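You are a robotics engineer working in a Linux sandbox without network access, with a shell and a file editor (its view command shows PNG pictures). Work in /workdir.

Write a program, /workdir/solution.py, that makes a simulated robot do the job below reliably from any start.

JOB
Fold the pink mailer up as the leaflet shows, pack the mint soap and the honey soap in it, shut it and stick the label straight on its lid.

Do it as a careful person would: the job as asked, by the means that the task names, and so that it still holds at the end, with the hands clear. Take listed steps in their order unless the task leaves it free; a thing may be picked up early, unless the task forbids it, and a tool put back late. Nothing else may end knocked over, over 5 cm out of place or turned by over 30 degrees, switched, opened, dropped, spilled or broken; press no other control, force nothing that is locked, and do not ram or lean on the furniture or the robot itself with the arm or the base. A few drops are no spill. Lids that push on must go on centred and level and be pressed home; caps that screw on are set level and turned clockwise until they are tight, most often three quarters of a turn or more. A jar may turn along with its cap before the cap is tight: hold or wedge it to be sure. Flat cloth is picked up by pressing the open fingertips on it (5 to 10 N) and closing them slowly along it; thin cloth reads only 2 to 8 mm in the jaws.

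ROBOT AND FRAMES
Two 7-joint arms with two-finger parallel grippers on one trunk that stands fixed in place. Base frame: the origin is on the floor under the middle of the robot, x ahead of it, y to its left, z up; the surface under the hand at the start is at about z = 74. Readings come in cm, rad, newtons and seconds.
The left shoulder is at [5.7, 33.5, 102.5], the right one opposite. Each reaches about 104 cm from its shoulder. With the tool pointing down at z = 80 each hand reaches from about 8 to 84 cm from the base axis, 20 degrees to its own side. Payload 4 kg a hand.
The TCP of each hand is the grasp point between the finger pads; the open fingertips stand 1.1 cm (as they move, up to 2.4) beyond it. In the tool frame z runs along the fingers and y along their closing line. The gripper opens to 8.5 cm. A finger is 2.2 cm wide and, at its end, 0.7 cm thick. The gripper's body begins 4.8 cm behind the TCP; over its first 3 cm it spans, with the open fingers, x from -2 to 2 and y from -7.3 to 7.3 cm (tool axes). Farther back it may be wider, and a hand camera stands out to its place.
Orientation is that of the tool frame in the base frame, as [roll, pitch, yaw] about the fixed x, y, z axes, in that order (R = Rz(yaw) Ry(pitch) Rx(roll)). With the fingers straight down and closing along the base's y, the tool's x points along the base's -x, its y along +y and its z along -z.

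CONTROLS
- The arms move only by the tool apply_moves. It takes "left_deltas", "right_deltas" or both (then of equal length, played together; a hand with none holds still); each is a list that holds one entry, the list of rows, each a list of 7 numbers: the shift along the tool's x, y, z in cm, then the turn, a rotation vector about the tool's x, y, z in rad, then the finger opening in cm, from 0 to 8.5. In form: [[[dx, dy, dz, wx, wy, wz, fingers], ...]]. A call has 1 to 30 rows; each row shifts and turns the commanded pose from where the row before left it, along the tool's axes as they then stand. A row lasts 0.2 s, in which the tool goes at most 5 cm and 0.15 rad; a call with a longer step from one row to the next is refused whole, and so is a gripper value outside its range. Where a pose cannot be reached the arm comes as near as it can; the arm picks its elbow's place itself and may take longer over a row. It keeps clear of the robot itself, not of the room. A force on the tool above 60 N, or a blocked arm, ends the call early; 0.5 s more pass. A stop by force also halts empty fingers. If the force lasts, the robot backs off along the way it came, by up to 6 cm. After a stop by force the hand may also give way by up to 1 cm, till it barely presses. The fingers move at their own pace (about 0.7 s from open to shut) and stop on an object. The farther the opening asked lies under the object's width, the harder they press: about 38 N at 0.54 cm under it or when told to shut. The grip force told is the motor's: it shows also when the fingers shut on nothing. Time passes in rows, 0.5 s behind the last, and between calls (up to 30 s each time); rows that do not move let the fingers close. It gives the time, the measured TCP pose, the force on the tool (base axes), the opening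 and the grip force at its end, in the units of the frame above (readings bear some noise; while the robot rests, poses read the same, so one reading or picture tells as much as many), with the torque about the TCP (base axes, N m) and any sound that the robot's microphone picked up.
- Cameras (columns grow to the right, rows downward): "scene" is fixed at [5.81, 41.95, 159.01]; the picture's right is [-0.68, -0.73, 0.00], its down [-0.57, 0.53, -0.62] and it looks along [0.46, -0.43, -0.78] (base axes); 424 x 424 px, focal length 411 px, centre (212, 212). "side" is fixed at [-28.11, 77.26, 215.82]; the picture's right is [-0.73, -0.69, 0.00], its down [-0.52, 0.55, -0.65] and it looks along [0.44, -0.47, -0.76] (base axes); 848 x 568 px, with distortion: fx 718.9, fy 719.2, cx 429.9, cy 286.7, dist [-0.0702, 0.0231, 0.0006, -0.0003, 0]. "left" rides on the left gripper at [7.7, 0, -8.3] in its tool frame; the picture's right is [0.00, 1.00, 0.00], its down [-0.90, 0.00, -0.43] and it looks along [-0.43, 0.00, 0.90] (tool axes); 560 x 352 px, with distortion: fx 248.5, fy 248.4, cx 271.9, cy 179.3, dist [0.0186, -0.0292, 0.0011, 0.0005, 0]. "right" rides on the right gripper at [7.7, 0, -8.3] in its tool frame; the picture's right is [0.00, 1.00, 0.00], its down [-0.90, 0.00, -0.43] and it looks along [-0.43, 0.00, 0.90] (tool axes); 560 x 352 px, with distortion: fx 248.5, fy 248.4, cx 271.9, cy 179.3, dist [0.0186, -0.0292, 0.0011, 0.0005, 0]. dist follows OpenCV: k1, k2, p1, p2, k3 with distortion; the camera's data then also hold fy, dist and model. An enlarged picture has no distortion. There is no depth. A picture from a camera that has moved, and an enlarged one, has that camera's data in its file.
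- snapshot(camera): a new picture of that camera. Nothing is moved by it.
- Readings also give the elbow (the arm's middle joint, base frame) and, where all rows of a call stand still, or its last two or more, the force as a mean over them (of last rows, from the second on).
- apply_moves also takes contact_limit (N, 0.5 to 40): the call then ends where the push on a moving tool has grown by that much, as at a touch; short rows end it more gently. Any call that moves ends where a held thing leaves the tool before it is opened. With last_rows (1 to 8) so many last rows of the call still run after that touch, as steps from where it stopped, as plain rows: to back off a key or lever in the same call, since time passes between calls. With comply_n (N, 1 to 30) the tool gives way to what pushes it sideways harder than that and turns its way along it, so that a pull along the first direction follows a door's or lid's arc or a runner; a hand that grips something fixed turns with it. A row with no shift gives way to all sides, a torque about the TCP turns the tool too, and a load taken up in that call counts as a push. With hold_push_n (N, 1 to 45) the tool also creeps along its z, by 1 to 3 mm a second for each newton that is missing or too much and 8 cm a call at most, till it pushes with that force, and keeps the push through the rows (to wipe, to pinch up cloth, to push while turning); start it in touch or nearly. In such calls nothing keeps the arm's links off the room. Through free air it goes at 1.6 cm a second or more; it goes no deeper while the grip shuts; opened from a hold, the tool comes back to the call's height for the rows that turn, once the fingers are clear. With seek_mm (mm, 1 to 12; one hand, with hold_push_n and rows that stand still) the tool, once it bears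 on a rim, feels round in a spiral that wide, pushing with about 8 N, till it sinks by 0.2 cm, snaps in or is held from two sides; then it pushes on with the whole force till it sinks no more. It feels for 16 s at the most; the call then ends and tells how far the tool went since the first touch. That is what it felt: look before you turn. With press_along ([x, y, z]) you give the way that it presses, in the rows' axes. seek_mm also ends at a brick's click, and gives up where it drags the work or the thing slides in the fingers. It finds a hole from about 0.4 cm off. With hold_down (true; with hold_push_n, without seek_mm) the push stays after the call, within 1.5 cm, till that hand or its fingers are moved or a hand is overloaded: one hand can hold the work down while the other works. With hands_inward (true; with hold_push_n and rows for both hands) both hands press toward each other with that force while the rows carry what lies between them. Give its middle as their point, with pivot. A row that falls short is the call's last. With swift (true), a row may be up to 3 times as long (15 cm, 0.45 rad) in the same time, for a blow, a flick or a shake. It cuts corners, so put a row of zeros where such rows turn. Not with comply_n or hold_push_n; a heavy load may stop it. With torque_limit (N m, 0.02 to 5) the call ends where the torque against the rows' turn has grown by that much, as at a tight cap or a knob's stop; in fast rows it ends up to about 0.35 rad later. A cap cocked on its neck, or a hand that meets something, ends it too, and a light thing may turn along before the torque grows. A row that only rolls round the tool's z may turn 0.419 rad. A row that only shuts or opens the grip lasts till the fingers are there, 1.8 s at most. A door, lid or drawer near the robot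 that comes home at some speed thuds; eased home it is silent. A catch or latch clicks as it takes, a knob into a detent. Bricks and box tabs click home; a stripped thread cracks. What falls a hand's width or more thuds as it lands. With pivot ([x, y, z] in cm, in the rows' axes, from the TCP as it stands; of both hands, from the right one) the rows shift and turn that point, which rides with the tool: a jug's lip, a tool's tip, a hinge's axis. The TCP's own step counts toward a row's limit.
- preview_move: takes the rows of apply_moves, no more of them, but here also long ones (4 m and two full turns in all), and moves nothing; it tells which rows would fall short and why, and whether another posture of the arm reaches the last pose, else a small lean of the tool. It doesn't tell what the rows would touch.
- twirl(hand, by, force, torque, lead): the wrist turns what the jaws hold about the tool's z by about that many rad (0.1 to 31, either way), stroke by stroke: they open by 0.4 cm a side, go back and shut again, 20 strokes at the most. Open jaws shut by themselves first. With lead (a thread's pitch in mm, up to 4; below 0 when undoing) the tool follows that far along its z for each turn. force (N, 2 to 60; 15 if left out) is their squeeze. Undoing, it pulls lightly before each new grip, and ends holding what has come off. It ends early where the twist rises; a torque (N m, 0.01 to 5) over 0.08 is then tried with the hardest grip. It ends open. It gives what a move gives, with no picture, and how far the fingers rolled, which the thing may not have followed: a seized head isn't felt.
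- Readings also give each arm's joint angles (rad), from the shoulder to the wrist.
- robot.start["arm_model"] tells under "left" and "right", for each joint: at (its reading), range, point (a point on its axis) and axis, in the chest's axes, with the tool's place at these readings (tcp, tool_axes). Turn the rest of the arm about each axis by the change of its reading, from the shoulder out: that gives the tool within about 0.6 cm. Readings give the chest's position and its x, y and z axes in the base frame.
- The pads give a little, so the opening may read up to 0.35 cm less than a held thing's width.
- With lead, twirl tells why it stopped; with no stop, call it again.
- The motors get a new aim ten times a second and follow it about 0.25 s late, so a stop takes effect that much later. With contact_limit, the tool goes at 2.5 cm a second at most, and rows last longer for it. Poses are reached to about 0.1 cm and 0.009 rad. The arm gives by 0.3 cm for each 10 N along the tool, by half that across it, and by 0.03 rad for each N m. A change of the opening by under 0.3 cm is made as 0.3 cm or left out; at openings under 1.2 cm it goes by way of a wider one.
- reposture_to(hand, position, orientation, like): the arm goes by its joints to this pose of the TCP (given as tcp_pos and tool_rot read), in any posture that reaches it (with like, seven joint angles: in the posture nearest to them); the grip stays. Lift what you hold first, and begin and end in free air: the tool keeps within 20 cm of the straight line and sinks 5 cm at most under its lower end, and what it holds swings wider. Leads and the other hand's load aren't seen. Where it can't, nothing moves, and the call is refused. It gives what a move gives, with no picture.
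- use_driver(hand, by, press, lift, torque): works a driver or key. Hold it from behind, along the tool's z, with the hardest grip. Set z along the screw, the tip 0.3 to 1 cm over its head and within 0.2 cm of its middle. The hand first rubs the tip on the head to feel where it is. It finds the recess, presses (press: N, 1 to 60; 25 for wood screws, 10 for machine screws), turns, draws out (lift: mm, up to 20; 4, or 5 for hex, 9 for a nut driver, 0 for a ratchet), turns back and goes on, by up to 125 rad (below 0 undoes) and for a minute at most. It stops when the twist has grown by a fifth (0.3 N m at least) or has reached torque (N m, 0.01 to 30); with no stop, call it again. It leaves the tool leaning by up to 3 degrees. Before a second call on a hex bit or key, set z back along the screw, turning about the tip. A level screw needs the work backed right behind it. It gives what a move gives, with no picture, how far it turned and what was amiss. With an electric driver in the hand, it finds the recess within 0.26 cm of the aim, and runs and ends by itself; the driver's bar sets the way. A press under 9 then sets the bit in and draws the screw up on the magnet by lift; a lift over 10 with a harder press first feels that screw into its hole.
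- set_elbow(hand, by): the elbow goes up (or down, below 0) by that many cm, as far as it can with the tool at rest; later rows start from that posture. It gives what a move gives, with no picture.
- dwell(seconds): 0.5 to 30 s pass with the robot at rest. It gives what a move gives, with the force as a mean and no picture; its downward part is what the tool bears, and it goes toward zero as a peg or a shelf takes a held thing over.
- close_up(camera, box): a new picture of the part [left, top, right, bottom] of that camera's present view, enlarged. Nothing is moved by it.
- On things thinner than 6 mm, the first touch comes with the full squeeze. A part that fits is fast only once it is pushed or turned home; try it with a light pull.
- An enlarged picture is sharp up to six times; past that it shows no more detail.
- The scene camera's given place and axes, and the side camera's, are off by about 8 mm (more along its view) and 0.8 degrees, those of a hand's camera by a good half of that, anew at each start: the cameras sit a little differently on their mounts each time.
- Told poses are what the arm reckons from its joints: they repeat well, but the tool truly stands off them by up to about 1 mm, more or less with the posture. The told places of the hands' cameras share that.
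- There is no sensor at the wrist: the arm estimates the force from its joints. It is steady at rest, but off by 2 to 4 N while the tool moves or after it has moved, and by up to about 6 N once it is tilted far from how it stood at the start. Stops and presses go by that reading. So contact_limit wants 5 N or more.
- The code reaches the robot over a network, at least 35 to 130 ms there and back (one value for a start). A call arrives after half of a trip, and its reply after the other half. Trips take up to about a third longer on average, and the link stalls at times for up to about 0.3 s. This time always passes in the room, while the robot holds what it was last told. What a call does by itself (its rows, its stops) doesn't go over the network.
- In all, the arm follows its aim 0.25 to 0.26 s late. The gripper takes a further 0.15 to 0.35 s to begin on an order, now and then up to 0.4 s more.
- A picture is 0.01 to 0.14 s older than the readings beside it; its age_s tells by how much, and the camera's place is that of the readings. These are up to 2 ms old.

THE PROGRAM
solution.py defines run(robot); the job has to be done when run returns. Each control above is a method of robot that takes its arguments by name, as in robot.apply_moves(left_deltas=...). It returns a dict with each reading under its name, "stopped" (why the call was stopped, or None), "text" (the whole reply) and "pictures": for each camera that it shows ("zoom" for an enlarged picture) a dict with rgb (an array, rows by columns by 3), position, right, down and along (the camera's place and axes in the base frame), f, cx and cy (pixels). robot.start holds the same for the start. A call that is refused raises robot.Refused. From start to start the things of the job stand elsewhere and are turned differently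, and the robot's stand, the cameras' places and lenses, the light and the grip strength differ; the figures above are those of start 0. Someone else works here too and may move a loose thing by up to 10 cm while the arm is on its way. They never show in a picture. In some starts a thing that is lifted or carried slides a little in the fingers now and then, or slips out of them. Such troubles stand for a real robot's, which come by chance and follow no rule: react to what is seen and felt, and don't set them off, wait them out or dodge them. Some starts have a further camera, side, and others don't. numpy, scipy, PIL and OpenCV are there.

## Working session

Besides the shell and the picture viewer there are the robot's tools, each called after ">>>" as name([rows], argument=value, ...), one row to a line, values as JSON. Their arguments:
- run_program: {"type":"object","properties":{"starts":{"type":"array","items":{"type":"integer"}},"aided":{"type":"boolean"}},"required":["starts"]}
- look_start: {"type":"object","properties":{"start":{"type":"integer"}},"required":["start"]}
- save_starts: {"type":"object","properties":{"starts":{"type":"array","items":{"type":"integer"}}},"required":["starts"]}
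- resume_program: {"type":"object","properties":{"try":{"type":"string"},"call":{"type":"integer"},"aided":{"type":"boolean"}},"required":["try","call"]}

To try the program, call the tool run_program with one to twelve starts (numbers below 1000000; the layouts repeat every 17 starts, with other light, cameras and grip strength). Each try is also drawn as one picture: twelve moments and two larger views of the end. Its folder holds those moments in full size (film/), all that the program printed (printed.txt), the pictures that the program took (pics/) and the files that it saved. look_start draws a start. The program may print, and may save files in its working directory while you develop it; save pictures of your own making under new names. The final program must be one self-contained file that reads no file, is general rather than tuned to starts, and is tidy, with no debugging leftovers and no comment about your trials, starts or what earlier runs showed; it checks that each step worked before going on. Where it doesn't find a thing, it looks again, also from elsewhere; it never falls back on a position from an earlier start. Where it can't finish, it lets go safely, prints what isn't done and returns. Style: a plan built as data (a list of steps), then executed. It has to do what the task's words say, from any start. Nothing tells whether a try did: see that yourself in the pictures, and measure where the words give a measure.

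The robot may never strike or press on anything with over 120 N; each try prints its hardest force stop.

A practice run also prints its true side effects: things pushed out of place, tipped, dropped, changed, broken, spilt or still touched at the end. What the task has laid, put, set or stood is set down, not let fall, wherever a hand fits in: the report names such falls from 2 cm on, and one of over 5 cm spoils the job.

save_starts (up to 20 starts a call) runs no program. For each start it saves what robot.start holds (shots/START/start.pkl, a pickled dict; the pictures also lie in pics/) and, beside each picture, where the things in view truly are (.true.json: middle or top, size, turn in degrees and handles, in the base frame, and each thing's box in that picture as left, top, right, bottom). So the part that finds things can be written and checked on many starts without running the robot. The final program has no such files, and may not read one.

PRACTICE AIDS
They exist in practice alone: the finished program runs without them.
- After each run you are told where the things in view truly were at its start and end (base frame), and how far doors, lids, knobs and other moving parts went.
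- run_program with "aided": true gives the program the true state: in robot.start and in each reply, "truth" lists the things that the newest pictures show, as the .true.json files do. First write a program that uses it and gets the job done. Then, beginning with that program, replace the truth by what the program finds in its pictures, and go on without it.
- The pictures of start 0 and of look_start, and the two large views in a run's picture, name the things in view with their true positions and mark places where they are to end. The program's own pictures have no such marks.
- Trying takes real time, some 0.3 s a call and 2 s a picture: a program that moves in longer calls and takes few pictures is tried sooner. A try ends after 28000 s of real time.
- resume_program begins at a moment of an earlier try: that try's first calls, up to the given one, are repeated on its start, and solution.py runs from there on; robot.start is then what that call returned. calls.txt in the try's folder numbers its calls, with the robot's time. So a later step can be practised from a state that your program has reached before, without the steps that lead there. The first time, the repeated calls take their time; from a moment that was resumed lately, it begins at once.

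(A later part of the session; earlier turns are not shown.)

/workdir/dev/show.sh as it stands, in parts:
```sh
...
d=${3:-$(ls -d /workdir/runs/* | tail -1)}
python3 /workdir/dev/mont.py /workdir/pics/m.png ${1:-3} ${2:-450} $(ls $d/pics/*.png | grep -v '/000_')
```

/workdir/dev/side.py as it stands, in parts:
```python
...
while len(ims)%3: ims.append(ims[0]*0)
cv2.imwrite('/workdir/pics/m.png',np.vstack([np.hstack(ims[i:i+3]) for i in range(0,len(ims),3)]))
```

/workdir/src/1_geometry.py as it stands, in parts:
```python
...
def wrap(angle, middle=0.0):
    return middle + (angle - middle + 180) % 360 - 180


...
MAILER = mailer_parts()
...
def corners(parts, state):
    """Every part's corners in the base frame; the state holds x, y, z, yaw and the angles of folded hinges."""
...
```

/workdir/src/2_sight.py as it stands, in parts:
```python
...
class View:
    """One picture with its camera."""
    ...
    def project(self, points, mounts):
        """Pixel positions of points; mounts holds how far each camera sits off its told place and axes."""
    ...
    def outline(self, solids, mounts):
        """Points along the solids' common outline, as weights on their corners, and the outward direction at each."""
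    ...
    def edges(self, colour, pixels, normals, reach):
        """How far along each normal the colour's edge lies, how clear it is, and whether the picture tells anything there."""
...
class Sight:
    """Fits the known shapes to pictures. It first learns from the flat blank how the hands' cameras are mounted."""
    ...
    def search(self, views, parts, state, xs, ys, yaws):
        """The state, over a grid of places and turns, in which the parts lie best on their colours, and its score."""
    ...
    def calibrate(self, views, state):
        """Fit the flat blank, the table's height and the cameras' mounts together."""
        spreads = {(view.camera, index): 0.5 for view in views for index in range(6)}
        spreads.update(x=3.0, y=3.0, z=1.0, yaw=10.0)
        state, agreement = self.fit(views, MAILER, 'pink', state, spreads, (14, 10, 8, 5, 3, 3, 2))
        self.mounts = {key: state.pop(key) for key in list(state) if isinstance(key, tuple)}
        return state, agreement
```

>>> run_program(starts=[2,3,4,5,10,11,12,14])

```text
start 2: the program ran to its end; ended at 28 s after 11 calls; force stops 0; side effects: none; picture: runs/047_start2/film.png
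truly, at the start (base frame, cm): pink mailer middle [32.6, 4.7, 74.1], turned -57.0 degrees; mint soap middle [35.2, 35.6, 75.0], turned -26.0 degrees; pink mailer inside top [32.9, 4.9, 74.2], turned -57.0 degrees; honey soap middle [50.1, 22.9, 75.2], turned 15.0 degrees; label middle [40.1, -30.9, 81.5], turned -98.0 degrees; pink mailer right wall top middle [40.8, -7.8, 74.1], turned to -0.0 degrees (shut 90.0, open 0.0); pink mailer right inner wall middle [42.4, -10.3, 74.1], turned to -0.0 degrees (shut 90.0, open 0.0); pink mailer right back ear middle [44.9, -0.4, 74.1], turned to -0.0 degrees (shut 90.0, open 0.0); pink mailer right outer wall middle [39.1, -5.3, 74.1], turned to -0.0 degrees (shut 90.0, open 0.0); pink mailer right lid wing middle [51.1, 4.5, 74.1], turned to -0.0 degrees (shut 90.0, open 0.0); pink mailer right front ear middle [32.3, -8.6, 74.1], turned to -0.0 degrees (shut 90.0, open 0.0); pink mailer back wall middle [39.1, 8.9, 74.1], turned to 0.0 degrees (shut 90.0, open 0.0); pink mailer lid middle [45.4, 13.1, 74.1], turned to 0.0 degrees (shut 90.0, open 0.0); mailer leaflet middle [72.1, 5.0, 87.3], turned -87.0 degrees; pink mailer front wall middle [26.2, 0.5, 74.1], turned to -0.0 degrees (shut 90.0, open 0.0); label stand middle [43.6, -31.3, 77.7], turned -98.0 degrees
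truly, at the end (base frame, cm): pink mailer middle [32.6, 4.7, 74.1], turned -57.0 degrees; mint soap middle [35.2, 35.6, 75.0], turned -26.0 degrees; pink mailer inside top [32.9, 4.9, 74.2], turned -57.0 degrees; honey soap middle [50.1, 22.9, 75.2], turned 15.0 degrees; label middle [40.1, -30.9, 81.5], turned -98.0 degrees; label stand middle [43.6, -31.3, 77.7], turned -98.0 degrees; pink mailer tuck flap middle [51.5, 17.0, 74.1], turned to -0.0 degrees (shut 90.0, open 0.0); pink mailer left lid wing middle [39.9, 21.8, 74.1], turned to 0.0 degrees (shut 90.0, open 0.0); pink mailer lid middle [45.4, 13.1, 74.1], turned to 0.0 degrees (shut 90.0, open 0.0); pink mailer right inner wall middle [42.4, -10.3, 74.1], turned to -0.0 degrees (shut 90.0, open 0.0); pink mailer left back ear middle [32.9, 18.0, 74.1], turned to 0.0 degrees (shut 90.0, open 0.0); pink mailer back wall middle [39.1, 8.9, 74.1], turned to 0.0 degrees (shut 90.0, open 0.0); pink mailer right wall top middle [40.8, -7.8, 74.1], turned to -0.0 degrees (shut 90.0, open 0.0); pink mailer right lid wing middle [51.1, 4.5, 74.1], turned to -0.0 degrees (shut 90.0, open 0.0); pink mailer right outer wall middle [39.1, -5.3, 74.1], turned to -0.0 degrees (shut 90.0, open 0.0); mailer leaflet middle [72.1, 5.0, 87.3], turned -87.0 degrees
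truly, parts that move: pink mailer right wall top turns from 90 (shut) to 0 (open) degrees: -0 at the start, -0 to -0 on the way, -0 at the end; pink mailer right inner wall turns from 90 (shut) to 0 (open) degrees: -0 at the start, -0 to -0 on the way, -0 at the end; pink mailer right back ear turns from 90 (shut) to 0 (open) degrees: -0 at the start, -0 to -0 on the way, -0 at the end; pink mailer right outer wall turns from 90 (shut) to 0 (open) degrees: -0 at the start, -0 to -0 on the way, -0 at the end; pink mailer right lid wing turns from 90 (shut) to 0 (open) degrees: -0 at the start, -0 to -0 on the way, -0 at the end; pink mailer right front ear turns from 90 (shut) to 0 (open) degrees: -0 at the start, -0 to -0 on the way, -0 at the end; pink mailer back wall turns from 90 (shut) to 0 (open) degrees: 0 at the start, 0 to 0 on the way, 0 at the end; pink mailer lid turns from 90 (shut) to 0 (open) degrees: 0 at the start, 0 to 0 on the way, 0 at the end
21.4 [-0.517, 0.309, -0.728, 1.539, -0.075, 1.454, 2.955] [-0.503, 0.305, -0.702, 1.538, -0.087, 1.457, 2.972]
24.8 [-0.559, 0.342, -0.464, 1.695, -0.531, 1.269, 1.878] [-0.543, 0.34, -0.442, 1.693, -0.538, 1.274, 1.888]
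28.3 [-0.232, -0.014, -0.375, 1.915, -0.208, 0.782, -0.024] [-0.215, -0.012, -0.358, 1.913, -0.211, 0.782, -0.028]

start 3: the program ran to its end; ended at 29 s after 11 calls; force stops 0; side effects: none; picture: runs/047_start3/film.png
truly, at the start (base frame, cm): pink mailer middle [35.6, 8.3, 74.1], turned -41.0 degrees; mint soap middle [30.8, 36.6, 75.0], turned 166.0 degrees; pink mailer inside top [35.8, 8.6, 74.2], turned -41.0 degrees; honey soap middle [41.8, 44.0, 75.0], turned -176.0 degrees; label middle [30.9, -18.1, 81.5], turned -124.0 degrees; pink mailer right front ear middle [38.9, -4.6, 74.1], turned to -0.0 degrees (shut 90.0, open 0.0); pink mailer right outer wall middle [44.5, 0.5, 74.1], turned to -0.0 degrees (shut 90.0, open 0.0); pink mailer front wall middle [30.5, 2.5, 74.1], turned to 0.0 degrees (shut 90.0, open 0.0); pink mailer right wall top middle [46.8, -1.5, 74.1], turned to -0.0 degrees (shut 90.0, open 0.0); pink mailer right inner wall middle [49.0, -3.5, 74.1], turned to -0.0 degrees (shut 90.0, open 0.0); pink mailer right back ear middle [48.8, 6.7, 74.1], turned to 0.0 degrees (shut 90.0, open 0.0); pink mailer back wall middle [40.6, 14.1, 74.1], turned to -0.0 degrees (shut 90.0, open 0.0); label stand middle [33.8, -20.1, 77.7], turned -124.0 degrees; pink mailer left front ear middle [22.4, 9.8, 74.1], turned to -0.0 degrees (shut 90.0, open 0.0); pink mailer left outer wall middle [26.6, 16.1, 74.1], turned to -0.0 degrees (shut 90.0, open 0.0); pink mailer right lid wing middle [53.5, 13.1, 74.1], turned to 0.0 degrees (shut 90.0, open 0.0)
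truly, at the end (base frame, cm): pink mailer middle [35.6, 8.3, 74.1], turned -41.0 degrees; mint soap middle [30.8, 36.6, 75.0], turned 166.0 degrees; pink mailer inside top [35.8, 8.6, 74.2], turned -41.0 degrees; honey soap middle [41.8, 44.0, 75.0], turned -176.0 degrees; label middle [30.9, -18.1, 81.5], turned -124.0 degrees; pink mailer lid middle [45.6, 19.8, 74.1], turned to -0.0 degrees (shut 90.0, open 0.0); pink mailer tuck flap middle [50.4, 25.3, 74.1], turned to -0.0 degrees (shut 90.0, open 0.0); label stand middle [33.8, -20.1, 77.7], turned -124.0 degrees; pink mailer left lid wing middle [37.9, 26.7, 74.1], turned to 0.0 degrees (shut 90.0, open 0.0); pink mailer back wall middle [40.6, 14.1, 74.1], turned to -0.0 degrees (shut 90.0, open 0.0); pink mailer right lid wing middle [53.5, 13.1, 74.1], turned to 0.0 degrees (shut 90.0, open 0.0); pink mailer left back ear middle [32.3, 21.2, 74.1], turned to 0.0 degrees (shut 90.0, open 0.0); pink mailer right back ear middle [48.8, 6.7, 74.1], turned to 0.0 degrees (shut 90.0, open 0.0); pink mailer right inner wall middle [49.0, -3.5, 74.1], turned to -0.0 degrees (shut 90.0, open 0.0); mailer leaflet middle [71.4, -4.7, 87.3], turned -100.0 degrees; pink mailer right front ear middle [38.9, -4.6, 74.1], turned to -0.0 degrees (shut 90.0, open 0.0)
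truly, parts that move: pink mailer right front ear turns from 90 (shut) to 0 (open) degrees: -0 at the start, -0 to -0 on the way, -0 at the end; pink mailer right outer wall turns from 90 (shut) to 0 (open) degrees: -0 at the start, -0 to -0 on the way, -0 at the end; pink mailer front wall turns from 90 (shut) to 0 (open) degrees: 0 at the start, 0 to 0 on the way, 0 at the end; pink mailer right wall top turns from 90 (shut) to 0 (open) degrees: -0 at the start, -0 to -0 on the way, -0 at the end; pink mailer right inner wall turns from 90 (shut) to 0 (open) degrees: -0 at the start, -0 to -0 on the way, -0 at the end; pink mailer right back ear turns from 90 (shut) to 0 (open) degrees: 0 at the start, 0 to 0 on the way, 0 at the end; pink mailer back wall turns from 90 (shut) to 0 (open) degrees: -0 at the start, -0 to -0 on the way, -0 at the end; pink mailer left front ear turns from 90 (shut) to 0 (open) degrees: -0 at the start, -0 to -0 on the way, -0 at the end
21.7 [-0.522, 0.314, -0.735, 1.534, -0.073, 1.463, 2.953] [-0.501, 0.309, -0.71, 1.534, -0.079, 1.461, 2.958]
25.3 [-0.565, 0.346, -0.469, 1.695, -0.532, 1.267, 1.878] [-0.55, 0.342, -0.449, 1.695, -0.538, 1.272, 1.885]
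28.9 [-0.234, -0.012, -0.382, 1.913, -0.197, 0.78, -0.045] [-0.218, -0.01, -0.367, 1.908, -0.197, 0.789, -0.04]

start 4: the program ran to its end; ended at 29 s after 11 calls; force stops 0; side effects: none; picture: runs/047_start4/film.png
truly, at the start (base frame, cm): pink mailer middle [53.1, 21.2, 74.1], turned 106.0 degrees; mint soap middle [39.8, 38.9, 75.0], turned -98.0 degrees; pink mailer inside top [52.7, 21.1, 74.2], turned 106.0 degrees; honey soap middle [66.7, 44.3, 75.0], turned -5.0 degrees; label middle [42.0, -29.4, 81.5], turned -68.0 degrees; pink mailer left lid wing middle [41.3, 6.9, 74.1], turned to 0.0 degrees (shut 90.0, open 0.0); pink mailer left back ear middle [49.0, 8.5, 74.1], turned to 0.0 degrees (shut 90.0, open 0.0); pink mailer tuck flap middle [31.5, 14.8, 74.1], turned to -0.0 degrees (shut 90.0, open 0.0); pink mailer lid middle [38.4, 16.9, 74.1], turned to -0.0 degrees (shut 90.0, open 0.0); pink mailer right inner wall middle [48.1, 38.3, 74.1], turned to -0.0 degrees (shut 90.0, open 0.0); pink mailer left inner wall middle [58.1, 4.0, 74.1], turned to -0.0 degrees (shut 90.0, open 0.0); pink mailer right wall top middle [48.9, 35.5, 74.1], turned to -0.0 degrees (shut 90.0, open 0.0); pink mailer left wall top middle [57.3, 6.8, 74.1], turned to -0.0 degrees (shut 90.0, open 0.0); pink mailer left outer wall middle [56.5, 9.7, 74.1], turned to -0.0 degrees (shut 90.0, open 0.0); pink mailer back wall middle [45.7, 19.0, 74.1], turned to -0.0 degrees (shut 90.0, open 0.0); pink mailer right outer wall middle [49.8, 32.6, 74.1], turned to -0.0 degrees (shut 90.0, open 0.0)
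truly, at the end (base frame, cm): pink mailer middle [53.1, 21.2, 74.1], turned 106.0 degrees; mint soap middle [39.8, 38.9, 75.0], turned -98.0 degrees; pink mailer inside top [52.7, 21.1, 74.2], turned 106.0 degrees; honey soap middle [66.7, 44.3, 75.0], turned -5.0 degrees; label middle [42.0, -29.4, 81.5], turned -68.0 degrees; label stand middle [45.3, -28.1, 77.7], turned -68.0 degrees; pink mailer back wall middle [45.7, 19.0, 74.1], turned to -0.0 degrees (shut 90.0, open 0.0); pink mailer right back ear middle [42.8, 29.6, 74.1], turned to 0.0 degrees (shut 90.0, open 0.0); pink mailer right outer wall middle [49.8, 32.6, 74.1], turned to -0.0 degrees (shut 90.0, open 0.0); pink mailer lid middle [38.4, 16.9, 74.1], turned to -0.0 degrees (shut 90.0, open 0.0); pink mailer front wall middle [60.5, 23.3, 74.1], turned to 0.0 degrees (shut 90.0, open 0.0); pink mailer right lid wing middle [35.5, 26.7, 74.1], turned to 0.0 degrees (shut 90.0, open 0.0); pink mailer right wall top middle [48.9, 35.5, 74.1], turned to -0.0 degrees (shut 90.0, open 0.0); pink mailer left back ear middle [49.0, 8.5, 74.1], turned to 0.0 degrees (shut 90.0, open 0.0); pink mailer right front ear middle [57.3, 33.8, 74.1], turned to -0.0 degrees (shut 90.0, open 0.0); pink mailer left outer wall middle [56.5, 9.7, 74.1], turned to -0.0 degrees (shut 90.0, open 0.0)
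truly, parts that move: pink mailer left lid wing turns from 90 (shut) to 0 (open) degrees: 0 at the start, 0 to 0 on the way, 0 at the end; pink mailer left back ear turns from 90 (shut) to 0 (open) degrees: 0 at the start, 0 to 0 on the way, 0 at the end; pink mailer tuck flap turns from 90 (shut) to 0 (open) degrees: -0 at the start, -0 to -0 on the way, -0 at the end; pink mailer lid turns from 90 (shut) to 0 (open) degrees: -0 at the start, -0 to -0 on the way, -0 at the end; pink mailer right inner wall turns from 90 (shut) to 0 (open) degrees: -0 at the start, -0 to -0 on the way, -0 at the end; pink mailer left inner wall turns from 90 (shut) to 0 (open) degrees: -0 at the start, -0 to -0 on the way, -0 at the end; pink mailer right wall top turns from 90 (shut) to 0 (open) degrees: -0 at the start, -0 to -0 on the way, -0 at the end; pink mailer left wall top turns from 90 (shut) to 0 (open) degrees: -0 at the start, -0 to -0 on the way, -0 at the end
21.7 [-0.517, 0.311, -0.726, 1.538, -0.075, 1.459, 2.958] [-0.51, 0.309, -0.716, 1.538, -0.08, 1.457, 2.962]
25.3 [-0.564, 0.342, -0.464, 1.7, -0.538, 1.265, 1.888] [-0.555, 0.342, -0.454, 1.696, -0.538, 1.271, 1.887]
28.9 [-0.229, -0.009, -0.375, 1.906, -0.201, 0.791, -0.035] [-0.223, -0.012, -0.367, 1.915, -0.213, 0.78, -0.024]

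start 5: the program ran to its end; ended at 13 s after 11 calls; force stops 0; side effects: none; picture: runs/047_start5/film.png
truly, at the start (base frame, cm): pink mailer middle [55.7, 4.8, 74.1], turned -91.0 degrees; mint soap middle [61.2, 30.6, 75.0], turned -138.0 degrees; pink mailer inside top [56.1, 4.8, 74.2], turned -91.0 degrees; honey soap middle [51.7, 29.9, 75.0], turned 7.0 degrees; label middle [53.1, -28.4, 81.5], turned -60.0 degrees; pink mailer right wall top middle [55.4, -10.1, 74.1], turned to -0.0 degrees (shut 90.0, open 0.0); pink mailer right inner wall middle [55.4, -13.1, 74.1], turned to -0.0 degrees (shut 90.0, open 0.0); pink mailer right outer wall middle [55.5, -7.1, 74.1], turned to -0.0 degrees (shut 90.0, open 0.0); pink mailer right front ear middle [48.0, -6.0, 74.1], turned to -0.0 degrees (shut 90.0, open 0.0); pink mailer right back ear middle [63.0, -6.3, 74.1], turned to 0.0 degrees (shut 90.0, open 0.0); label stand middle [56.1, -26.6, 77.7], turned -60.0 degrees; pink mailer left inner wall middle [56.0, 22.7, 74.1], turned to -0.0 degrees (shut 90.0, open 0.0); pink mailer left front ear middle [48.3, 15.9, 74.1], turned to -0.0 degrees (shut 90.0, open 0.0); pink mailer left wall top middle [55.9, 19.7, 74.1], turned to -0.0 degrees (shut 90.0, open 0.0); pink mailer left outer wall middle [55.9, 16.7, 74.1], turned to -0.0 degrees (shut 90.0, open 0.0); pink mailer front wall middle [48.0, 4.9, 74.1], turned to 0.0 degrees (shut 90.0, open 0.0)
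truly, at the end (base frame, cm): pink mailer middle [55.7, 4.8, 74.1], turned -91.0 degrees; mint soap middle [61.2, 30.6, 75.0], turned -138.0 degrees; pink mailer inside top [56.1, 4.8, 74.2], turned -91.0 degrees; honey soap middle [51.7, 29.9, 75.0], turned 7.0 degrees; label middle [53.1, -28.4, 81.5], turned -60.0 degrees; label stand middle [56.1, -26.6, 77.7], turned -60.0 degrees; pink mailer left front ear middle [48.3, 15.9, 74.1], turned to -0.0 degrees (shut 90.0, open 0.0); pink mailer left inner wall middle [56.0, 22.7, 74.1], turned to -0.0 degrees (shut 90.0, open 0.0); pink mailer left wall top middle [55.9, 19.7, 74.1], turned to -0.0 degrees (shut 90.0, open 0.0); pink mailer left outer wall middle [55.9, 16.7, 74.1], turned to -0.0 degrees (shut 90.0, open 0.0); pink mailer right inner wall middle [55.4, -13.1, 74.1], turned to -0.0 degrees (shut 90.0, open 0.0); pink mailer right wall top middle [55.4, -10.1, 74.1], turned to -0.0 degrees (shut 90.0, open 0.0); pink mailer right front ear middle [48.0, -6.0, 74.1], turned to -0.0 degrees (shut 90.0, open 0.0); pink mailer left back ear middle [63.4, 15.7, 74.1], turned to 0.0 degrees (shut 90.0, open 0.0); pink mailer right outer wall middle [55.5, -7.1, 74.1], turned to -0.0 degrees (shut 90.0, open 0.0); pink mailer front wall middle [48.0, 4.9, 74.1], turned to 0.0 degrees (shut 90.0, open 0.0)
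truly, parts that move: pink mailer right wall top turns from 90 (shut) to 0 (open) degrees: -0 at the start, -0 to -0 on the way, -0 at the end; pink mailer right inner wall turns from 90 (shut) to 0 (open) degrees: -0 at the start, -0 to -0 on the way, -0 at the end; pink mailer right outer wall turns from 90 (shut) to 0 (open) degrees: -0 at the start, -0 to -0 on the way, -0 at the end; pink mailer right front ear turns from 90 (shut) to 0 (open) degrees: -0 at the start, -0 to -0 on the way, -0 at the end; pink mailer right back ear turns from 90 (shut) to 0 (open) degrees: 0 at the start, 0 to 0 on the way, 0 at the end; pink mailer left inner wall turns from 90 (shut) to 0 (open) degrees: -0 at the start, -0 to -0 on the way, -0 at the end; pink mailer left front ear turns from 90 (shut) to 0 (open) degrees: -0 at the start, -0 to -0 on the way, -0 at the end; pink mailer left wall top turns from 90 (shut) to 0 (open) degrees: -0 at the start, -0 to -0 on the way, -0 at the end
6.1 [-0.522, 0.309, -0.731, 1.539, -0.077, 1.456, 2.962] [-0.518, 0.309, -0.723, 1.539, -0.082, 1.454, 2.964]
9.7 [-0.564, 0.346, -0.466, 1.695, -0.534, 1.271, 1.887] [-0.559, 0.342, -0.461, 1.698, -0.538, 1.269, 1.885]
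13.2 [-0.232, -0.009, -0.377, 1.909, -0.206, 0.787, -0.035] [-0.229, -0.01, -0.372, 1.911, -0.209, 0.785, -0.03]

start 10: the program ran to its end; ended at 27 s after 11 calls; force stops 0; side effects: none; picture: runs/047_start10/film.png
truly, at the start (base frame, cm): pink mailer middle [45.1, -16.0, 74.1], turned -133.0 degrees; mint soap middle [41.3, 14.2, 75.0], turned -117.0 degrees; pink mailer inside top [45.4, -16.3, 74.2], turned -133.0 degrees; honey soap middle [67.8, 13.5, 75.0], turned -68.0 degrees; label middle [51.1, -43.4, 81.5], turned -118.0 degrees; label stand middle [54.2, -45.1, 77.7], turned -118.0 degrees; pink mailer right lid wing middle [49.2, -34.1, 74.1], turned to 0.0 degrees (shut 90.0, open 0.0); pink mailer tuck flap middle [61.5, -31.5, 74.1], turned to -0.0 degrees (shut 90.0, open 0.0); pink mailer lid middle [56.3, -26.5, 74.1], turned to -0.0 degrees (shut 90.0, open 0.0); pink mailer left inner wall middle [57.4, -3.0, 74.1], turned to -0.0 degrees (shut 90.0, open 0.0); pink mailer left front ear middle [47.2, -2.9, 74.1], turned to -0.0 degrees (shut 90.0, open 0.0); pink mailer left wall top middle [55.4, -5.2, 74.1], turned to -0.0 degrees (shut 90.0, open 0.0); pink mailer right back ear middle [43.1, -29.2, 74.1], turned to 0.0 degrees (shut 90.0, open 0.0); pink mailer left outer wall middle [53.3, -7.4, 74.1], turned to -0.0 degrees (shut 90.0, open 0.0); pink mailer back wall middle [50.7, -21.3, 74.1], turned to -0.0 degrees (shut 90.0, open 0.0); pink mailer left lid wing middle [63.4, -19.1, 74.1], turned to 0.0 degrees (shut 90.0, open 0.0)
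truly, at the end (base frame, cm): pink mailer middle [45.1, -16.0, 74.1], turned -133.0 degrees; mint soap middle [41.3, 14.2, 75.0], turned -117.0 degrees; pink mailer inside top [45.4, -16.3, 74.2], turned -133.0 degrees; honey soap middle [67.8, 13.5, 75.0], turned -68.0 degrees; label middle [51.1, -43.4, 81.5], turned -118.0 degrees; pink mailer back wall middle [50.7, -21.3, 74.1], turned to -0.0 degrees (shut 90.0, open 0.0); pink mailer right back ear middle [43.1, -29.2, 74.1], turned to 0.0 degrees (shut 90.0, open 0.0); pink mailer lid middle [56.3, -26.5, 74.1], turned to -0.0 degrees (shut 90.0, open 0.0); pink mailer right outer wall middle [37.0, -24.7, 74.1], turned to -0.0 degrees (shut 90.0, open 0.0); pink mailer right lid wing middle [49.2, -34.1, 74.1], turned to 0.0 degrees (shut 90.0, open 0.0); pink mailer right wall top middle [34.9, -26.9, 74.1], turned to -0.0 degrees (shut 90.0, open 0.0); pink mailer left back ear middle [58.1, -13.2, 74.1], turned to 0.0 degrees (shut 90.0, open 0.0); pink mailer front wall middle [39.6, -10.8, 74.1], turned to 0.0 degrees (shut 90.0, open 0.0); pink mailer right front ear middle [32.1, -18.8, 74.1], turned to -0.0 degrees (shut 90.0, open 0.0); pink mailer left outer wall middle [53.3, -7.4, 74.1], turned to -0.0 degrees (shut 90.0, open 0.0); pink mailer left lid wing middle [63.4, -19.1, 74.1], turned to 0.0 degrees (shut 90.0, open 0.0)
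truly, parts that move: pink mailer right lid wing turns from 90 (shut) to 0 (open) degrees: 0 at the start, 0 to 0 on the way, 0 at the end; pink mailer tuck flap turns from 90 (shut) to 0 (open) degrees: -0 at the start, -0 to -0 on the way, -0 at the end; pink mailer lid turns from 90 (shut) to 0 (open) degrees: -0 at the start, -0 to -0 on the way, -0 at the end; pink mailer left inner wall turns from 90 (shut) to 0 (open) degrees: -0 at the start, -0 to -0 on the way, -0 at the end; pink mailer left front ear turns from 90 (shut) to 0 (open) degrees: -0 at the start, -0 to -0 on the way, -0 at the end; pink mailer left wall top turns from 90 (shut) to 0 (open) degrees: -0 at the start, -0 to -0 on the way, -0 at the end; pink mailer right back ear turns from 90 (shut) to 0 (open) degrees: 0 at the start, 0 to 0 on the way, 0 at the end; pink mailer left outer wall turns from 90 (shut) to 0 (open) degrees: -0 at the start, -0 to -0 on the way, -0 at the end
19.8 [-0.522, 0.314, -0.731, 1.534, -0.077, 1.463, 2.958] [-0.506, 0.307, -0.709, 1.538, -0.086, 1.459, 2.967]
23.3 [-0.565, 0.342, -0.468, 1.698, -0.534, 1.265, 1.885] [-0.55, 0.34, -0.447, 1.695, -0.539, 1.272, 1.892]
26.8 [-0.232, -0.01, -0.379, 1.909, -0.204, 0.785, -0.031] [-0.218, -0.01, -0.361, 1.911, -0.209, 0.785, -0.026]

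start 11: the program ran to its end; ended at 12 s after 11 calls; force stops 0; side effects: none; picture: runs/047_start11/film.png
truly, at the start (base frame, cm): pink mailer middle [39.3, 5.2, 74.1], turned -171.0 degrees; mint soap middle [46.4, 37.5, 75.0], turned 132.0 degrees; pink mailer inside top [39.3, 4.8, 74.2], turned -171.0 degrees; honey soap middle [34.1, 30.2, 75.0], turned -157.0 degrees; label middle [29.7, -28.9, 81.5], turned -70.0 degrees; pink mailer left lid wing middle [51.9, -8.4, 74.1], turned to 0.0 degrees (shut 90.0, open 0.0); pink mailer tuck flap middle [42.9, -17.1, 74.1], turned to -0.0 degrees (shut 90.0, open 0.0); pink mailer lid middle [41.7, -9.9, 74.1], turned to -0.0 degrees (shut 90.0, open 0.0); pink mailer left back ear middle [51.3, -0.5, 74.1], turned to 0.0 degrees (shut 90.0, open 0.0); pink mailer back wall middle [40.5, -2.4, 74.1], turned to -0.0 degrees (shut 90.0, open 0.0); mailer leaflet middle [71.0, 5.6, 87.3], turned -88.0 degrees; pink mailer left outer wall middle [51.0, 7.1, 74.1], turned to -0.0 degrees (shut 90.0, open 0.0); pink mailer right lid wing middle [31.6, -11.7, 74.1], turned to 0.0 degrees (shut 90.0, open 0.0); pink mailer left wall top middle [54.0, 7.6, 74.1], turned to -0.0 degrees (shut 90.0, open 0.0); pink mailer left inner wall middle [56.9, 8.1, 74.1], turned to -0.0 degrees (shut 90.0, open 0.0); label stand middle [33.0, -27.7, 77.7], turned -70.0 degrees
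truly, at the end (base frame, cm): pink mailer middle [39.3, 5.2, 74.1], turned -171.0 degrees; mint soap middle [46.4, 37.5, 75.0], turned 132.0 degrees; pink mailer inside top [39.3, 4.8, 74.2], turned -171.0 degrees; honey soap middle [34.1, 30.2, 75.0], turned -157.0 degrees; label middle [29.7, -28.9, 81.5], turned -70.0 degrees; pink mailer tuck flap middle [42.9, -17.1, 74.1], turned to -0.0 degrees (shut 90.0, open 0.0); pink mailer left front ear middle [48.9, 14.4, 74.1], turned to -0.0 degrees (shut 90.0, open 0.0); label stand middle [33.0, -27.7, 77.7], turned -70.0 degrees; pink mailer lid middle [41.7, -9.9, 74.1], turned to -0.0 degrees (shut 90.0, open 0.0); pink mailer front wall middle [38.0, 12.7, 74.1], turned to 0.0 degrees (shut 90.0, open 0.0); pink mailer left lid wing middle [51.9, -8.4, 74.1], turned to 0.0 degrees (shut 90.0, open 0.0); pink mailer left outer wall middle [51.0, 7.1, 74.1], turned to -0.0 degrees (shut 90.0, open 0.0); pink mailer left wall top middle [54.0, 7.6, 74.1], turned to -0.0 degrees (shut 90.0, open 0.0); pink mailer left inner wall middle [56.9, 8.1, 74.1], turned to -0.0 degrees (shut 90.0, open 0.0); mailer leaflet middle [71.0, 5.6, 87.3], turned -88.0 degrees; pink mailer right lid wing middle [31.6, -11.7, 74.1], turned to 0.0 degrees (shut 90.0, open 0.0)
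truly, parts that move: pink mailer left lid wing turns from 90 (shut) to 0 (open) degrees: 0 at the start, 0 to 0 on the way, 0 at the end; pink mailer tuck flap turns from 90 (shut) to 0 (open) degrees: -0 at the start, -0 to -0 on the way, -0 at the end; pink mailer lid turns from 90 (shut) to 0 (open) degrees: -0 at the start, -0 to -0 on the way, -0 at the end; pink mailer left back ear turns from 90 (shut) to 0 (open) degrees: 0 at the start, 0 to 0 on the way, 0 at the end; pink mailer back wall turns from 90 (shut) to 0 (open) degrees: -0 at the start, -0 to -0 on the way, -0 at the end; pink mailer left outer wall turns from 90 (shut) to 0 (open) degrees: -0 at the start, -0 to -0 on the way, -0 at the end; pink mailer right lid wing turns from 90 (shut) to 0 (open) degrees: 0 at the start, 0 to 0 on the way, 0 at the end; pink mailer left wall top turns from 90 (shut) to 0 (open) degrees: -0 at the start, -0 to -0 on the way, -0 at the end
5.4 [-0.513, 0.314, -0.726, 1.534, -0.073, 1.461, 2.957] [-0.527, 0.314, -0.744, 1.536, -0.073, 1.459, 2.955]
8.9 [-0.565, 0.34, -0.464, 1.7, -0.538, 1.265, 1.888] [-0.569, 0.346, -0.476, 1.695, -0.529, 1.267, 1.876]
12.3 [-0.241, -0.012, -0.386, 1.911, -0.206, 0.784, -0.03] [-0.237, -0.009, -0.387, 1.908, -0.195, 0.787, -0.044]

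start 12: the program ran to its end; ended at 12 s after 11 calls; force stops 0; side effects: none; picture: runs/047_start12/film.png
truly, at the start (base frame, cm): pink mailer middle [50.7, 1.3, 74.1], turned 178.0 degrees; mint soap middle [51.0, 21.1, 75.0], turned -113.0 degrees; pink mailer inside top [50.7, 0.9, 74.2], turned 178.0 degrees; honey soap middle [63.9, 22.3, 75.0], turned -167.0 degrees; label middle [58.9, -34.9, 81.5], turned -92.0 degrees; pink mailer right lid wing middle [39.9, -13.7, 74.1], turned to 0.0 degrees (shut 90.0, open 0.0); pink mailer lid middle [50.2, -14.0, 74.1], turned to -0.0 degrees (shut 90.0, open 0.0); pink mailer tuck flap middle [50.0, -21.2, 74.1], turned to -0.0 degrees (shut 90.0, open 0.0); pink mailer right back ear middle [39.5, -5.9, 74.1], turned to 0.0 degrees (shut 90.0, open 0.0); pink mailer back wall middle [50.4, -6.4, 74.1], turned to -0.0 degrees (shut 90.0, open 0.0); pink mailer left lid wing middle [60.5, -14.4, 74.1], turned to 0.0 degrees (shut 90.0, open 0.0); pink mailer right outer wall middle [38.8, 1.7, 74.1], turned to -0.0 degrees (shut 90.0, open 0.0); pink mailer front wall middle [50.9, 9.0, 74.1], turned to 0.0 degrees (shut 90.0, open 0.0); pink mailer right wall top middle [35.7, 1.8, 74.1], turned to -0.0 degrees (shut 90.0, open 0.0); pink mailer right front ear middle [39.9, 9.2, 74.1], turned to -0.0 degrees (shut 90.0, open 0.0); pink mailer left back ear middle [61.4, -6.5, 74.1], turned to 0.0 degrees (shut 90.0, open 0.0)
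truly, at the end (base frame, cm): pink mailer middle [50.7, 1.3, 74.1], turned 178.0 degrees; mint soap middle [51.0, 21.1, 75.0], turned -113.0 degrees; pink mailer inside top [50.7, 0.9, 74.2], turned 178.0 degrees; honey soap middle [63.9, 22.3, 75.0], turned -167.0 degrees; label middle [58.9, -34.9, 81.5], turned -92.0 degrees; pink mailer tuck flap middle [50.0, -21.2, 74.1], turned to -0.0 degrees (shut 90.0, open 0.0); pink mailer lid middle [50.2, -14.0, 74.1], turned to -0.0 degrees (shut 90.0, open 0.0); pink mailer right lid wing middle [39.9, -13.7, 74.1], turned to 0.0 degrees (shut 90.0, open 0.0); pink mailer front wall middle [50.9, 9.0, 74.1], turned to 0.0 degrees (shut 90.0, open 0.0); pink mailer right front ear middle [39.9, 9.2, 74.1], turned to -0.0 degrees (shut 90.0, open 0.0); pink mailer left lid wing middle [60.5, -14.4, 74.1], turned to 0.0 degrees (shut 90.0, open 0.0); label stand middle [62.4, -35.0, 77.7], turned -92.0 degrees; pink mailer back wall middle [50.4, -6.4, 74.1], turned to -0.0 degrees (shut 90.0, open 0.0); pink mailer right back ear middle [39.5, -5.9, 74.1], turned to 0.0 degrees (shut 90.0, open 0.0); pink mailer left front ear middle [61.9, 8.5, 74.1], turned to -0.0 degrees (shut 90.0, open 0.0); pink mailer left back ear middle [61.4, -6.5, 74.1], turned to 0.0 degrees (shut 90.0, open 0.0)
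truly, parts that move: pink mailer right lid wing turns from 90 (shut) to 0 (open) degrees: 0 at the start, 0 to 0 on the way, 0 at the end; pink mailer lid turns from 90 (shut) to 0 (open) degrees: -0 at the start, -0 to -0 on the way, -0 at the end; pink mailer tuck flap turns from 90 (shut) to 0 (open) degrees: -0 at the start, -0 to -0 on the way, -0 at the end; pink mailer right back ear turns from 90 (shut) to 0 (open) degrees: 0 at the start, 0 to 0 on the way, 0 at the end; pink mailer back wall turns from 90 (shut) to 0 (open) degrees: -0 at the start, -0 to -0 on the way, -0 at the end; pink mailer left lid wing turns from 90 (shut) to 0 (open) degrees: 0 at the start, 0 to 0 on the way, 0 at the end; pink mailer right outer wall turns from 90 (shut) to 0 (open) degrees: -0 at the start, -0 to -0 on the way, -0 at the end; pink mailer front wall turns from 90 (shut) to 0 (open) degrees: 0 at the start, 0 to 0 on the way, 0 at the end
5.0 [-0.518, 0.307, -0.723, 1.539, -0.082, 1.454, 2.965] [-0.529, 0.314, -0.742, 1.536, -0.075, 1.457, 2.96]
8.5 [-0.559, 0.339, -0.459, 1.698, -0.532, 1.269, 1.881] [-0.572, 0.342, -0.475, 1.7, -0.534, 1.262, 1.885]
12.0 [-0.227, -0.009, -0.374, 1.908, -0.204, 0.789, -0.033] [-0.239, -0.009, -0.382, 1.908, -0.208, 0.787, -0.031]

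start 14: the program ran to its end; ended at 13 s after 11 calls; force stops 0; side effects: none; picture: runs/047_start14/film.png
truly, at the start (base frame, cm): pink mailer middle [49.8, -8.3, 74.1], turned 76.0 degrees; mint soap middle [42.0, 32.8, 75.0], turned -119.0 degrees; pink mailer inside top [49.4, -8.2, 74.2], turned 76.0 degrees; honey soap middle [31.1, 14.2, 75.0], turned 26.0 degrees; label middle [39.2, -32.6, 81.5], turned -122.0 degrees; pink mailer left wall top middle [46.1, -22.8, 74.1], turned to -0.0 degrees (shut 90.0, open 0.0); pink mailer left inner wall middle [45.3, -25.7, 74.1], turned to -0.0 degrees (shut 90.0, open 0.0); pink mailer left outer wall middle [46.8, -19.9, 74.1], turned to -0.0 degrees (shut 90.0, open 0.0); pink mailer left front ear middle [54.4, -20.8, 74.1], turned to -0.0 degrees (shut 90.0, open 0.0); label stand middle [42.2, -34.5, 77.7], turned -122.0 degrees; pink mailer left back ear middle [39.8, -17.1, 74.1], turned to 0.0 degrees (shut 90.0, open 0.0); pink mailer right inner wall middle [54.2, 9.0, 74.1], turned to -0.0 degrees (shut 90.0, open 0.0); pink mailer right wall top middle [53.5, 6.1, 74.1], turned to -0.0 degrees (shut 90.0, open 0.0); pink mailer front wall middle [57.2, -10.2, 74.1], turned to 0.0 degrees (shut 90.0, open 0.0); pink mailer right outer wall middle [52.7, 3.2, 74.1], turned to -0.0 degrees (shut 90.0, open 0.0); pink mailer right back ear middle [45.2, 4.1, 74.1], turned to 0.0 degrees (shut 90.0, open 0.0)
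truly, at the end (base frame, cm): pink mailer middle [49.8, -8.3, 74.1], turned 76.0 degrees; mint soap middle [42.0, 32.8, 75.0], turned -119.0 degrees; pink mailer inside top [49.4, -8.2, 74.2], turned 76.0 degrees; honey soap middle [31.1, 14.2, 75.0], turned 26.0 degrees; label middle [39.2, -32.6, 81.5], turned -122.0 degrees; pink mailer left wall top middle [46.1, -22.8, 74.1], turned to -0.0 degrees (shut 90.0, open 0.0); pink mailer left outer wall middle [46.8, -19.9, 74.1], turned to -0.0 degrees (shut 90.0, open 0.0); pink mailer left inner wall middle [45.3, -25.7, 74.1], turned to -0.0 degrees (shut 90.0, open 0.0); label stand middle [42.2, -34.5, 77.7], turned -122.0 degrees; pink mailer left front ear middle [54.4, -20.8, 74.1], turned to -0.0 degrees (shut 90.0, open 0.0); pink mailer left back ear middle [39.8, -17.1, 74.1], turned to 0.0 degrees (shut 90.0, open 0.0); pink mailer right inner wall middle [54.2, 9.0, 74.1], turned to -0.0 degrees (shut 90.0, open 0.0); pink mailer front wall middle [57.2, -10.2, 74.1], turned to 0.0 degrees (shut 90.0, open 0.0); pink mailer back wall middle [42.3, -6.4, 74.1], turned to -0.0 degrees (shut 90.0, open 0.0); pink mailer left lid wing middle [32.3, -14.5, 74.1], turned to 0.0 degrees (shut 90.0, open 0.0); pink mailer right wall top middle [53.5, 6.1, 74.1], turned to -0.0 degrees (shut 90.0, open 0.0)
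truly, parts that move: pink mailer left wall top turns from 90 (shut) to 0 (open) degrees: -0 at the start, -0 to -0 on the way, -0 at the end; pink mailer left inner wall turns from 90 (shut) to 0 (open) degrees: -0 at the start, -0 to -0 on the way, -0 at the end; pink mailer left outer wall turns from 90 (shut) to 0 (open) degrees: -0 at the start, -0 to -0 on the way, -0 at the end; pink mailer left front ear turns from 90 (shut) to 0 (open) degrees: -0 at the start, -0 to -0 on the way, -0 at the end; pink mailer left back ear turns from 90 (shut) to 0 (open) degrees: 0 at the start, 0 to 0 on the way, 0 at the end; pink mailer right inner wall turns from 90 (shut) to 0 (open) degrees: -0 at the start, -0 to -0 on the way, -0 at the end; pink mailer right wall top turns from 90 (shut) to 0 (open) degrees: -0 at the start, -0 to -0 on the way, -0 at the end; pink mailer front wall turns from 90 (shut) to 0 (open) degrees: 0 at the start, 0 to 0 on the way, 0 at the end
5.6 [-0.522, 0.314, -0.735, 1.536, -0.075, 1.459, 2.958] [-0.518, 0.314, -0.73, 1.534, -0.075, 1.459, 2.96]
9.0 [-0.565, 0.346, -0.469, 1.693, -0.531, 1.271, 1.88] [-0.562, 0.346, -0.464, 1.695, -0.534, 1.271, 1.88]
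12.5 [-0.234, -0.012, -0.38, 1.915, -0.204, 0.778, -0.035] [-0.23, -0.012, -0.375, 1.915, -0.204, 0.778, -0.037]
```

```bash
cd /workdir && cat > dev/vis.py <<'E'
import json,glob,sys,time,os
src=''.join(open(f).read() for f in sorted(glob.glob('/workdir/src/[1-9]*.py')))
exec(compile(src,'main','exec'))
np.set_printoptions(precision=2, suppress=True, linewidth=200)
def load(f):
    c=json.load(open(f[:-4]+'.json')); c['rgb']=cv2.imread(f)[:,:,::-1].copy()
    cam=f[:-4].split('_')[-1]
    v=View(cam,c); v.rgb=c['rgb']; v.file=f; return v
def views_of(run,lo=1,hi=9999):
    return [load(f) for f in sorted(glob.glob(run+'/pics/*.png'),key=lambda f:int(os.path.basename(f).split('_')[0])) if lo<=int(os.path.basename(f).split('_')[0])<=hi and ('left' in f or 'right' in f)]
def truth(s):
    T={}
    for f in glob.glob(f'/workdir/shots/{s%17}/pics/*.true.json'):
        for t in json.load(open(f))['things']: T[t['name']]=t
    return T
def overlay(v,items,mounts,k=2):
    im=cv2.resize(v.rgb[...,::-1],None,fx=k,fy=k,interpolation=cv2.INTER_CUBIC)
    for parts,colour,state in items:
        solids=corners(parts,state); w,n=v.outline(solids,mounts)
        if not len(w): continue
        p=v.project(w@np.vstack(solids),mounts); g,c,kn=v.edges(colour,p,n,3)
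        for q,gg,cc,kk in zip(p,g,c,kn):
            col=(0,255,0) if cc>.3 and abs(gg)<1 else (0,255,255) if cc>.3 and abs(gg)<2 else (0,0,255) if kk else (255,0,0)
            cv2.circle(im,tuple(((q+.5)*k-.5).round().astype(int)),1,col,-1)
    return im
def grid(ims,cols,out='/workdir/pics/m.png'):
    ims=list(ims)
    while len(ims)%cols: ims.append(ims[0]*0)
    cv2.imwrite(out,np.vstack([np.hstack(ims[i:i+cols]) for i in range(0,len(ims),cols)]))
E
cat > dev/t1.py <<'E'
exec(open('/workdir/dev/vis.py').read())
for run in sorted(glob.glob('/workdir/runs/047_*')):
    s=int(run.split('start')[-1]); T=truth(s); V=views_of(run); S=Sight(); t0=time.time()
    st,sc=S.search(V,MAILER,dict(z=74),np.arange(20,76,2.),np.arange(-36,37,2.),np.arange(-180,180,12.)); t1=time.time()
    st2,ag=S.calibrate(V,st)
    t=T['pink mailer']
    print(s,'%.1f %.1f s'%(t1-t0,time.time()-t1),round(sc,2),np.array([st['x']-t['centre'][0],st['y']-t['centre'][1],wrap(st['yaw']-90-t['yaw'])]),'->',np.array([st2['x']-t['centre'][0],st2['y']-t['centre'][1],st2['z']-74,wrap(st2['yaw']-90-t['yaw'])]),round(ag,2),np.array(list(S.mounts.values())))
    if s==int(sys.argv[1]): grid([overlay(v,[(MAILER,'pink',st2)],S.mounts,1.5) for v in V],2)
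E
python dev/t1.py 11
```

```text
10 1.5 0.2 s 4.86 [ 0.9  0.  -5. ] -> [-0.04  0.08 -0.12 -0.52] 0.97 [ 0.26 -0.01 -0.02  0.07 -0.02  0.75  0.04  0.02  1.15  0.02  0.24  0.12]
11 1.6 0.2 s 4.63 [ 0.7  0.8 -3. ] -> [-0.28 -0.19  0.23  0.73] 0.97 [-0.   -0.05  0.61  0.28  0.22 -0.61 -0.18 -0.02  0.31 -0.13 -0.31 -0.25]
12 1.6 0.2 s 4.68 [ -8.7  -9.3 128. ] -> [ -7.64  -9.34   0.27 130.29] 0.15 [-0.36  0.33 -0.46 -0.15  0.34 -0.28  0.11 -0.24 -0.63  0.07  0.22  0.75]
14 1.6 0.2 s 4.76 [0.2 0.3 2. ] -> [-0.02 -0.09  0.01 -0.31] 0.98 [-0.21  0.01  0.46  0.25  0.05  0.02  0.25 -0.    0.46 -0.06  0.32 -0.15]
2 1.6 0.2 s 4.64 [-0.6 -0.7  3. ] -> [ 0.04 -0.02  0.01 -0.12] 0.97 [ 0.27 -0.13  0.67  0.36 -0.39  0.49 -0.05 -0.07  0.27  0.03  0.27 -0.21]
3 1.6 0.2 s 4.73 [ 0.4 -0.3 -1. ] -> [ 0.   -0.1   0.02  0.07] 0.97 [ 0.11 -0.1   0.84 -0.56  0.33 -0.61 -0.04 -0.15 -0.21  0.42  0.17 -0.35]
4 1.6 0.2 s 4.5 [ -9.1   2.8 104. ] -> [ -9.33   1.04   0.09 106.27] 0.1 [ 0.03 -0.    0.54 -0.   -0.08 -0.28 -0.34  0.01 -0.16  0.17  0.09 -0.1 ]
5 1.6 0.2 s 4.32 [ 4.3 -4.8 97. ] -> [ 4.28 -4.35 -0.05 93.74] 0.25 [ 0.58  0.58 -0.35 -0.22 -0.   -0.13  0.24  0.08  0.74  0.28 -0.04  0.03]
```

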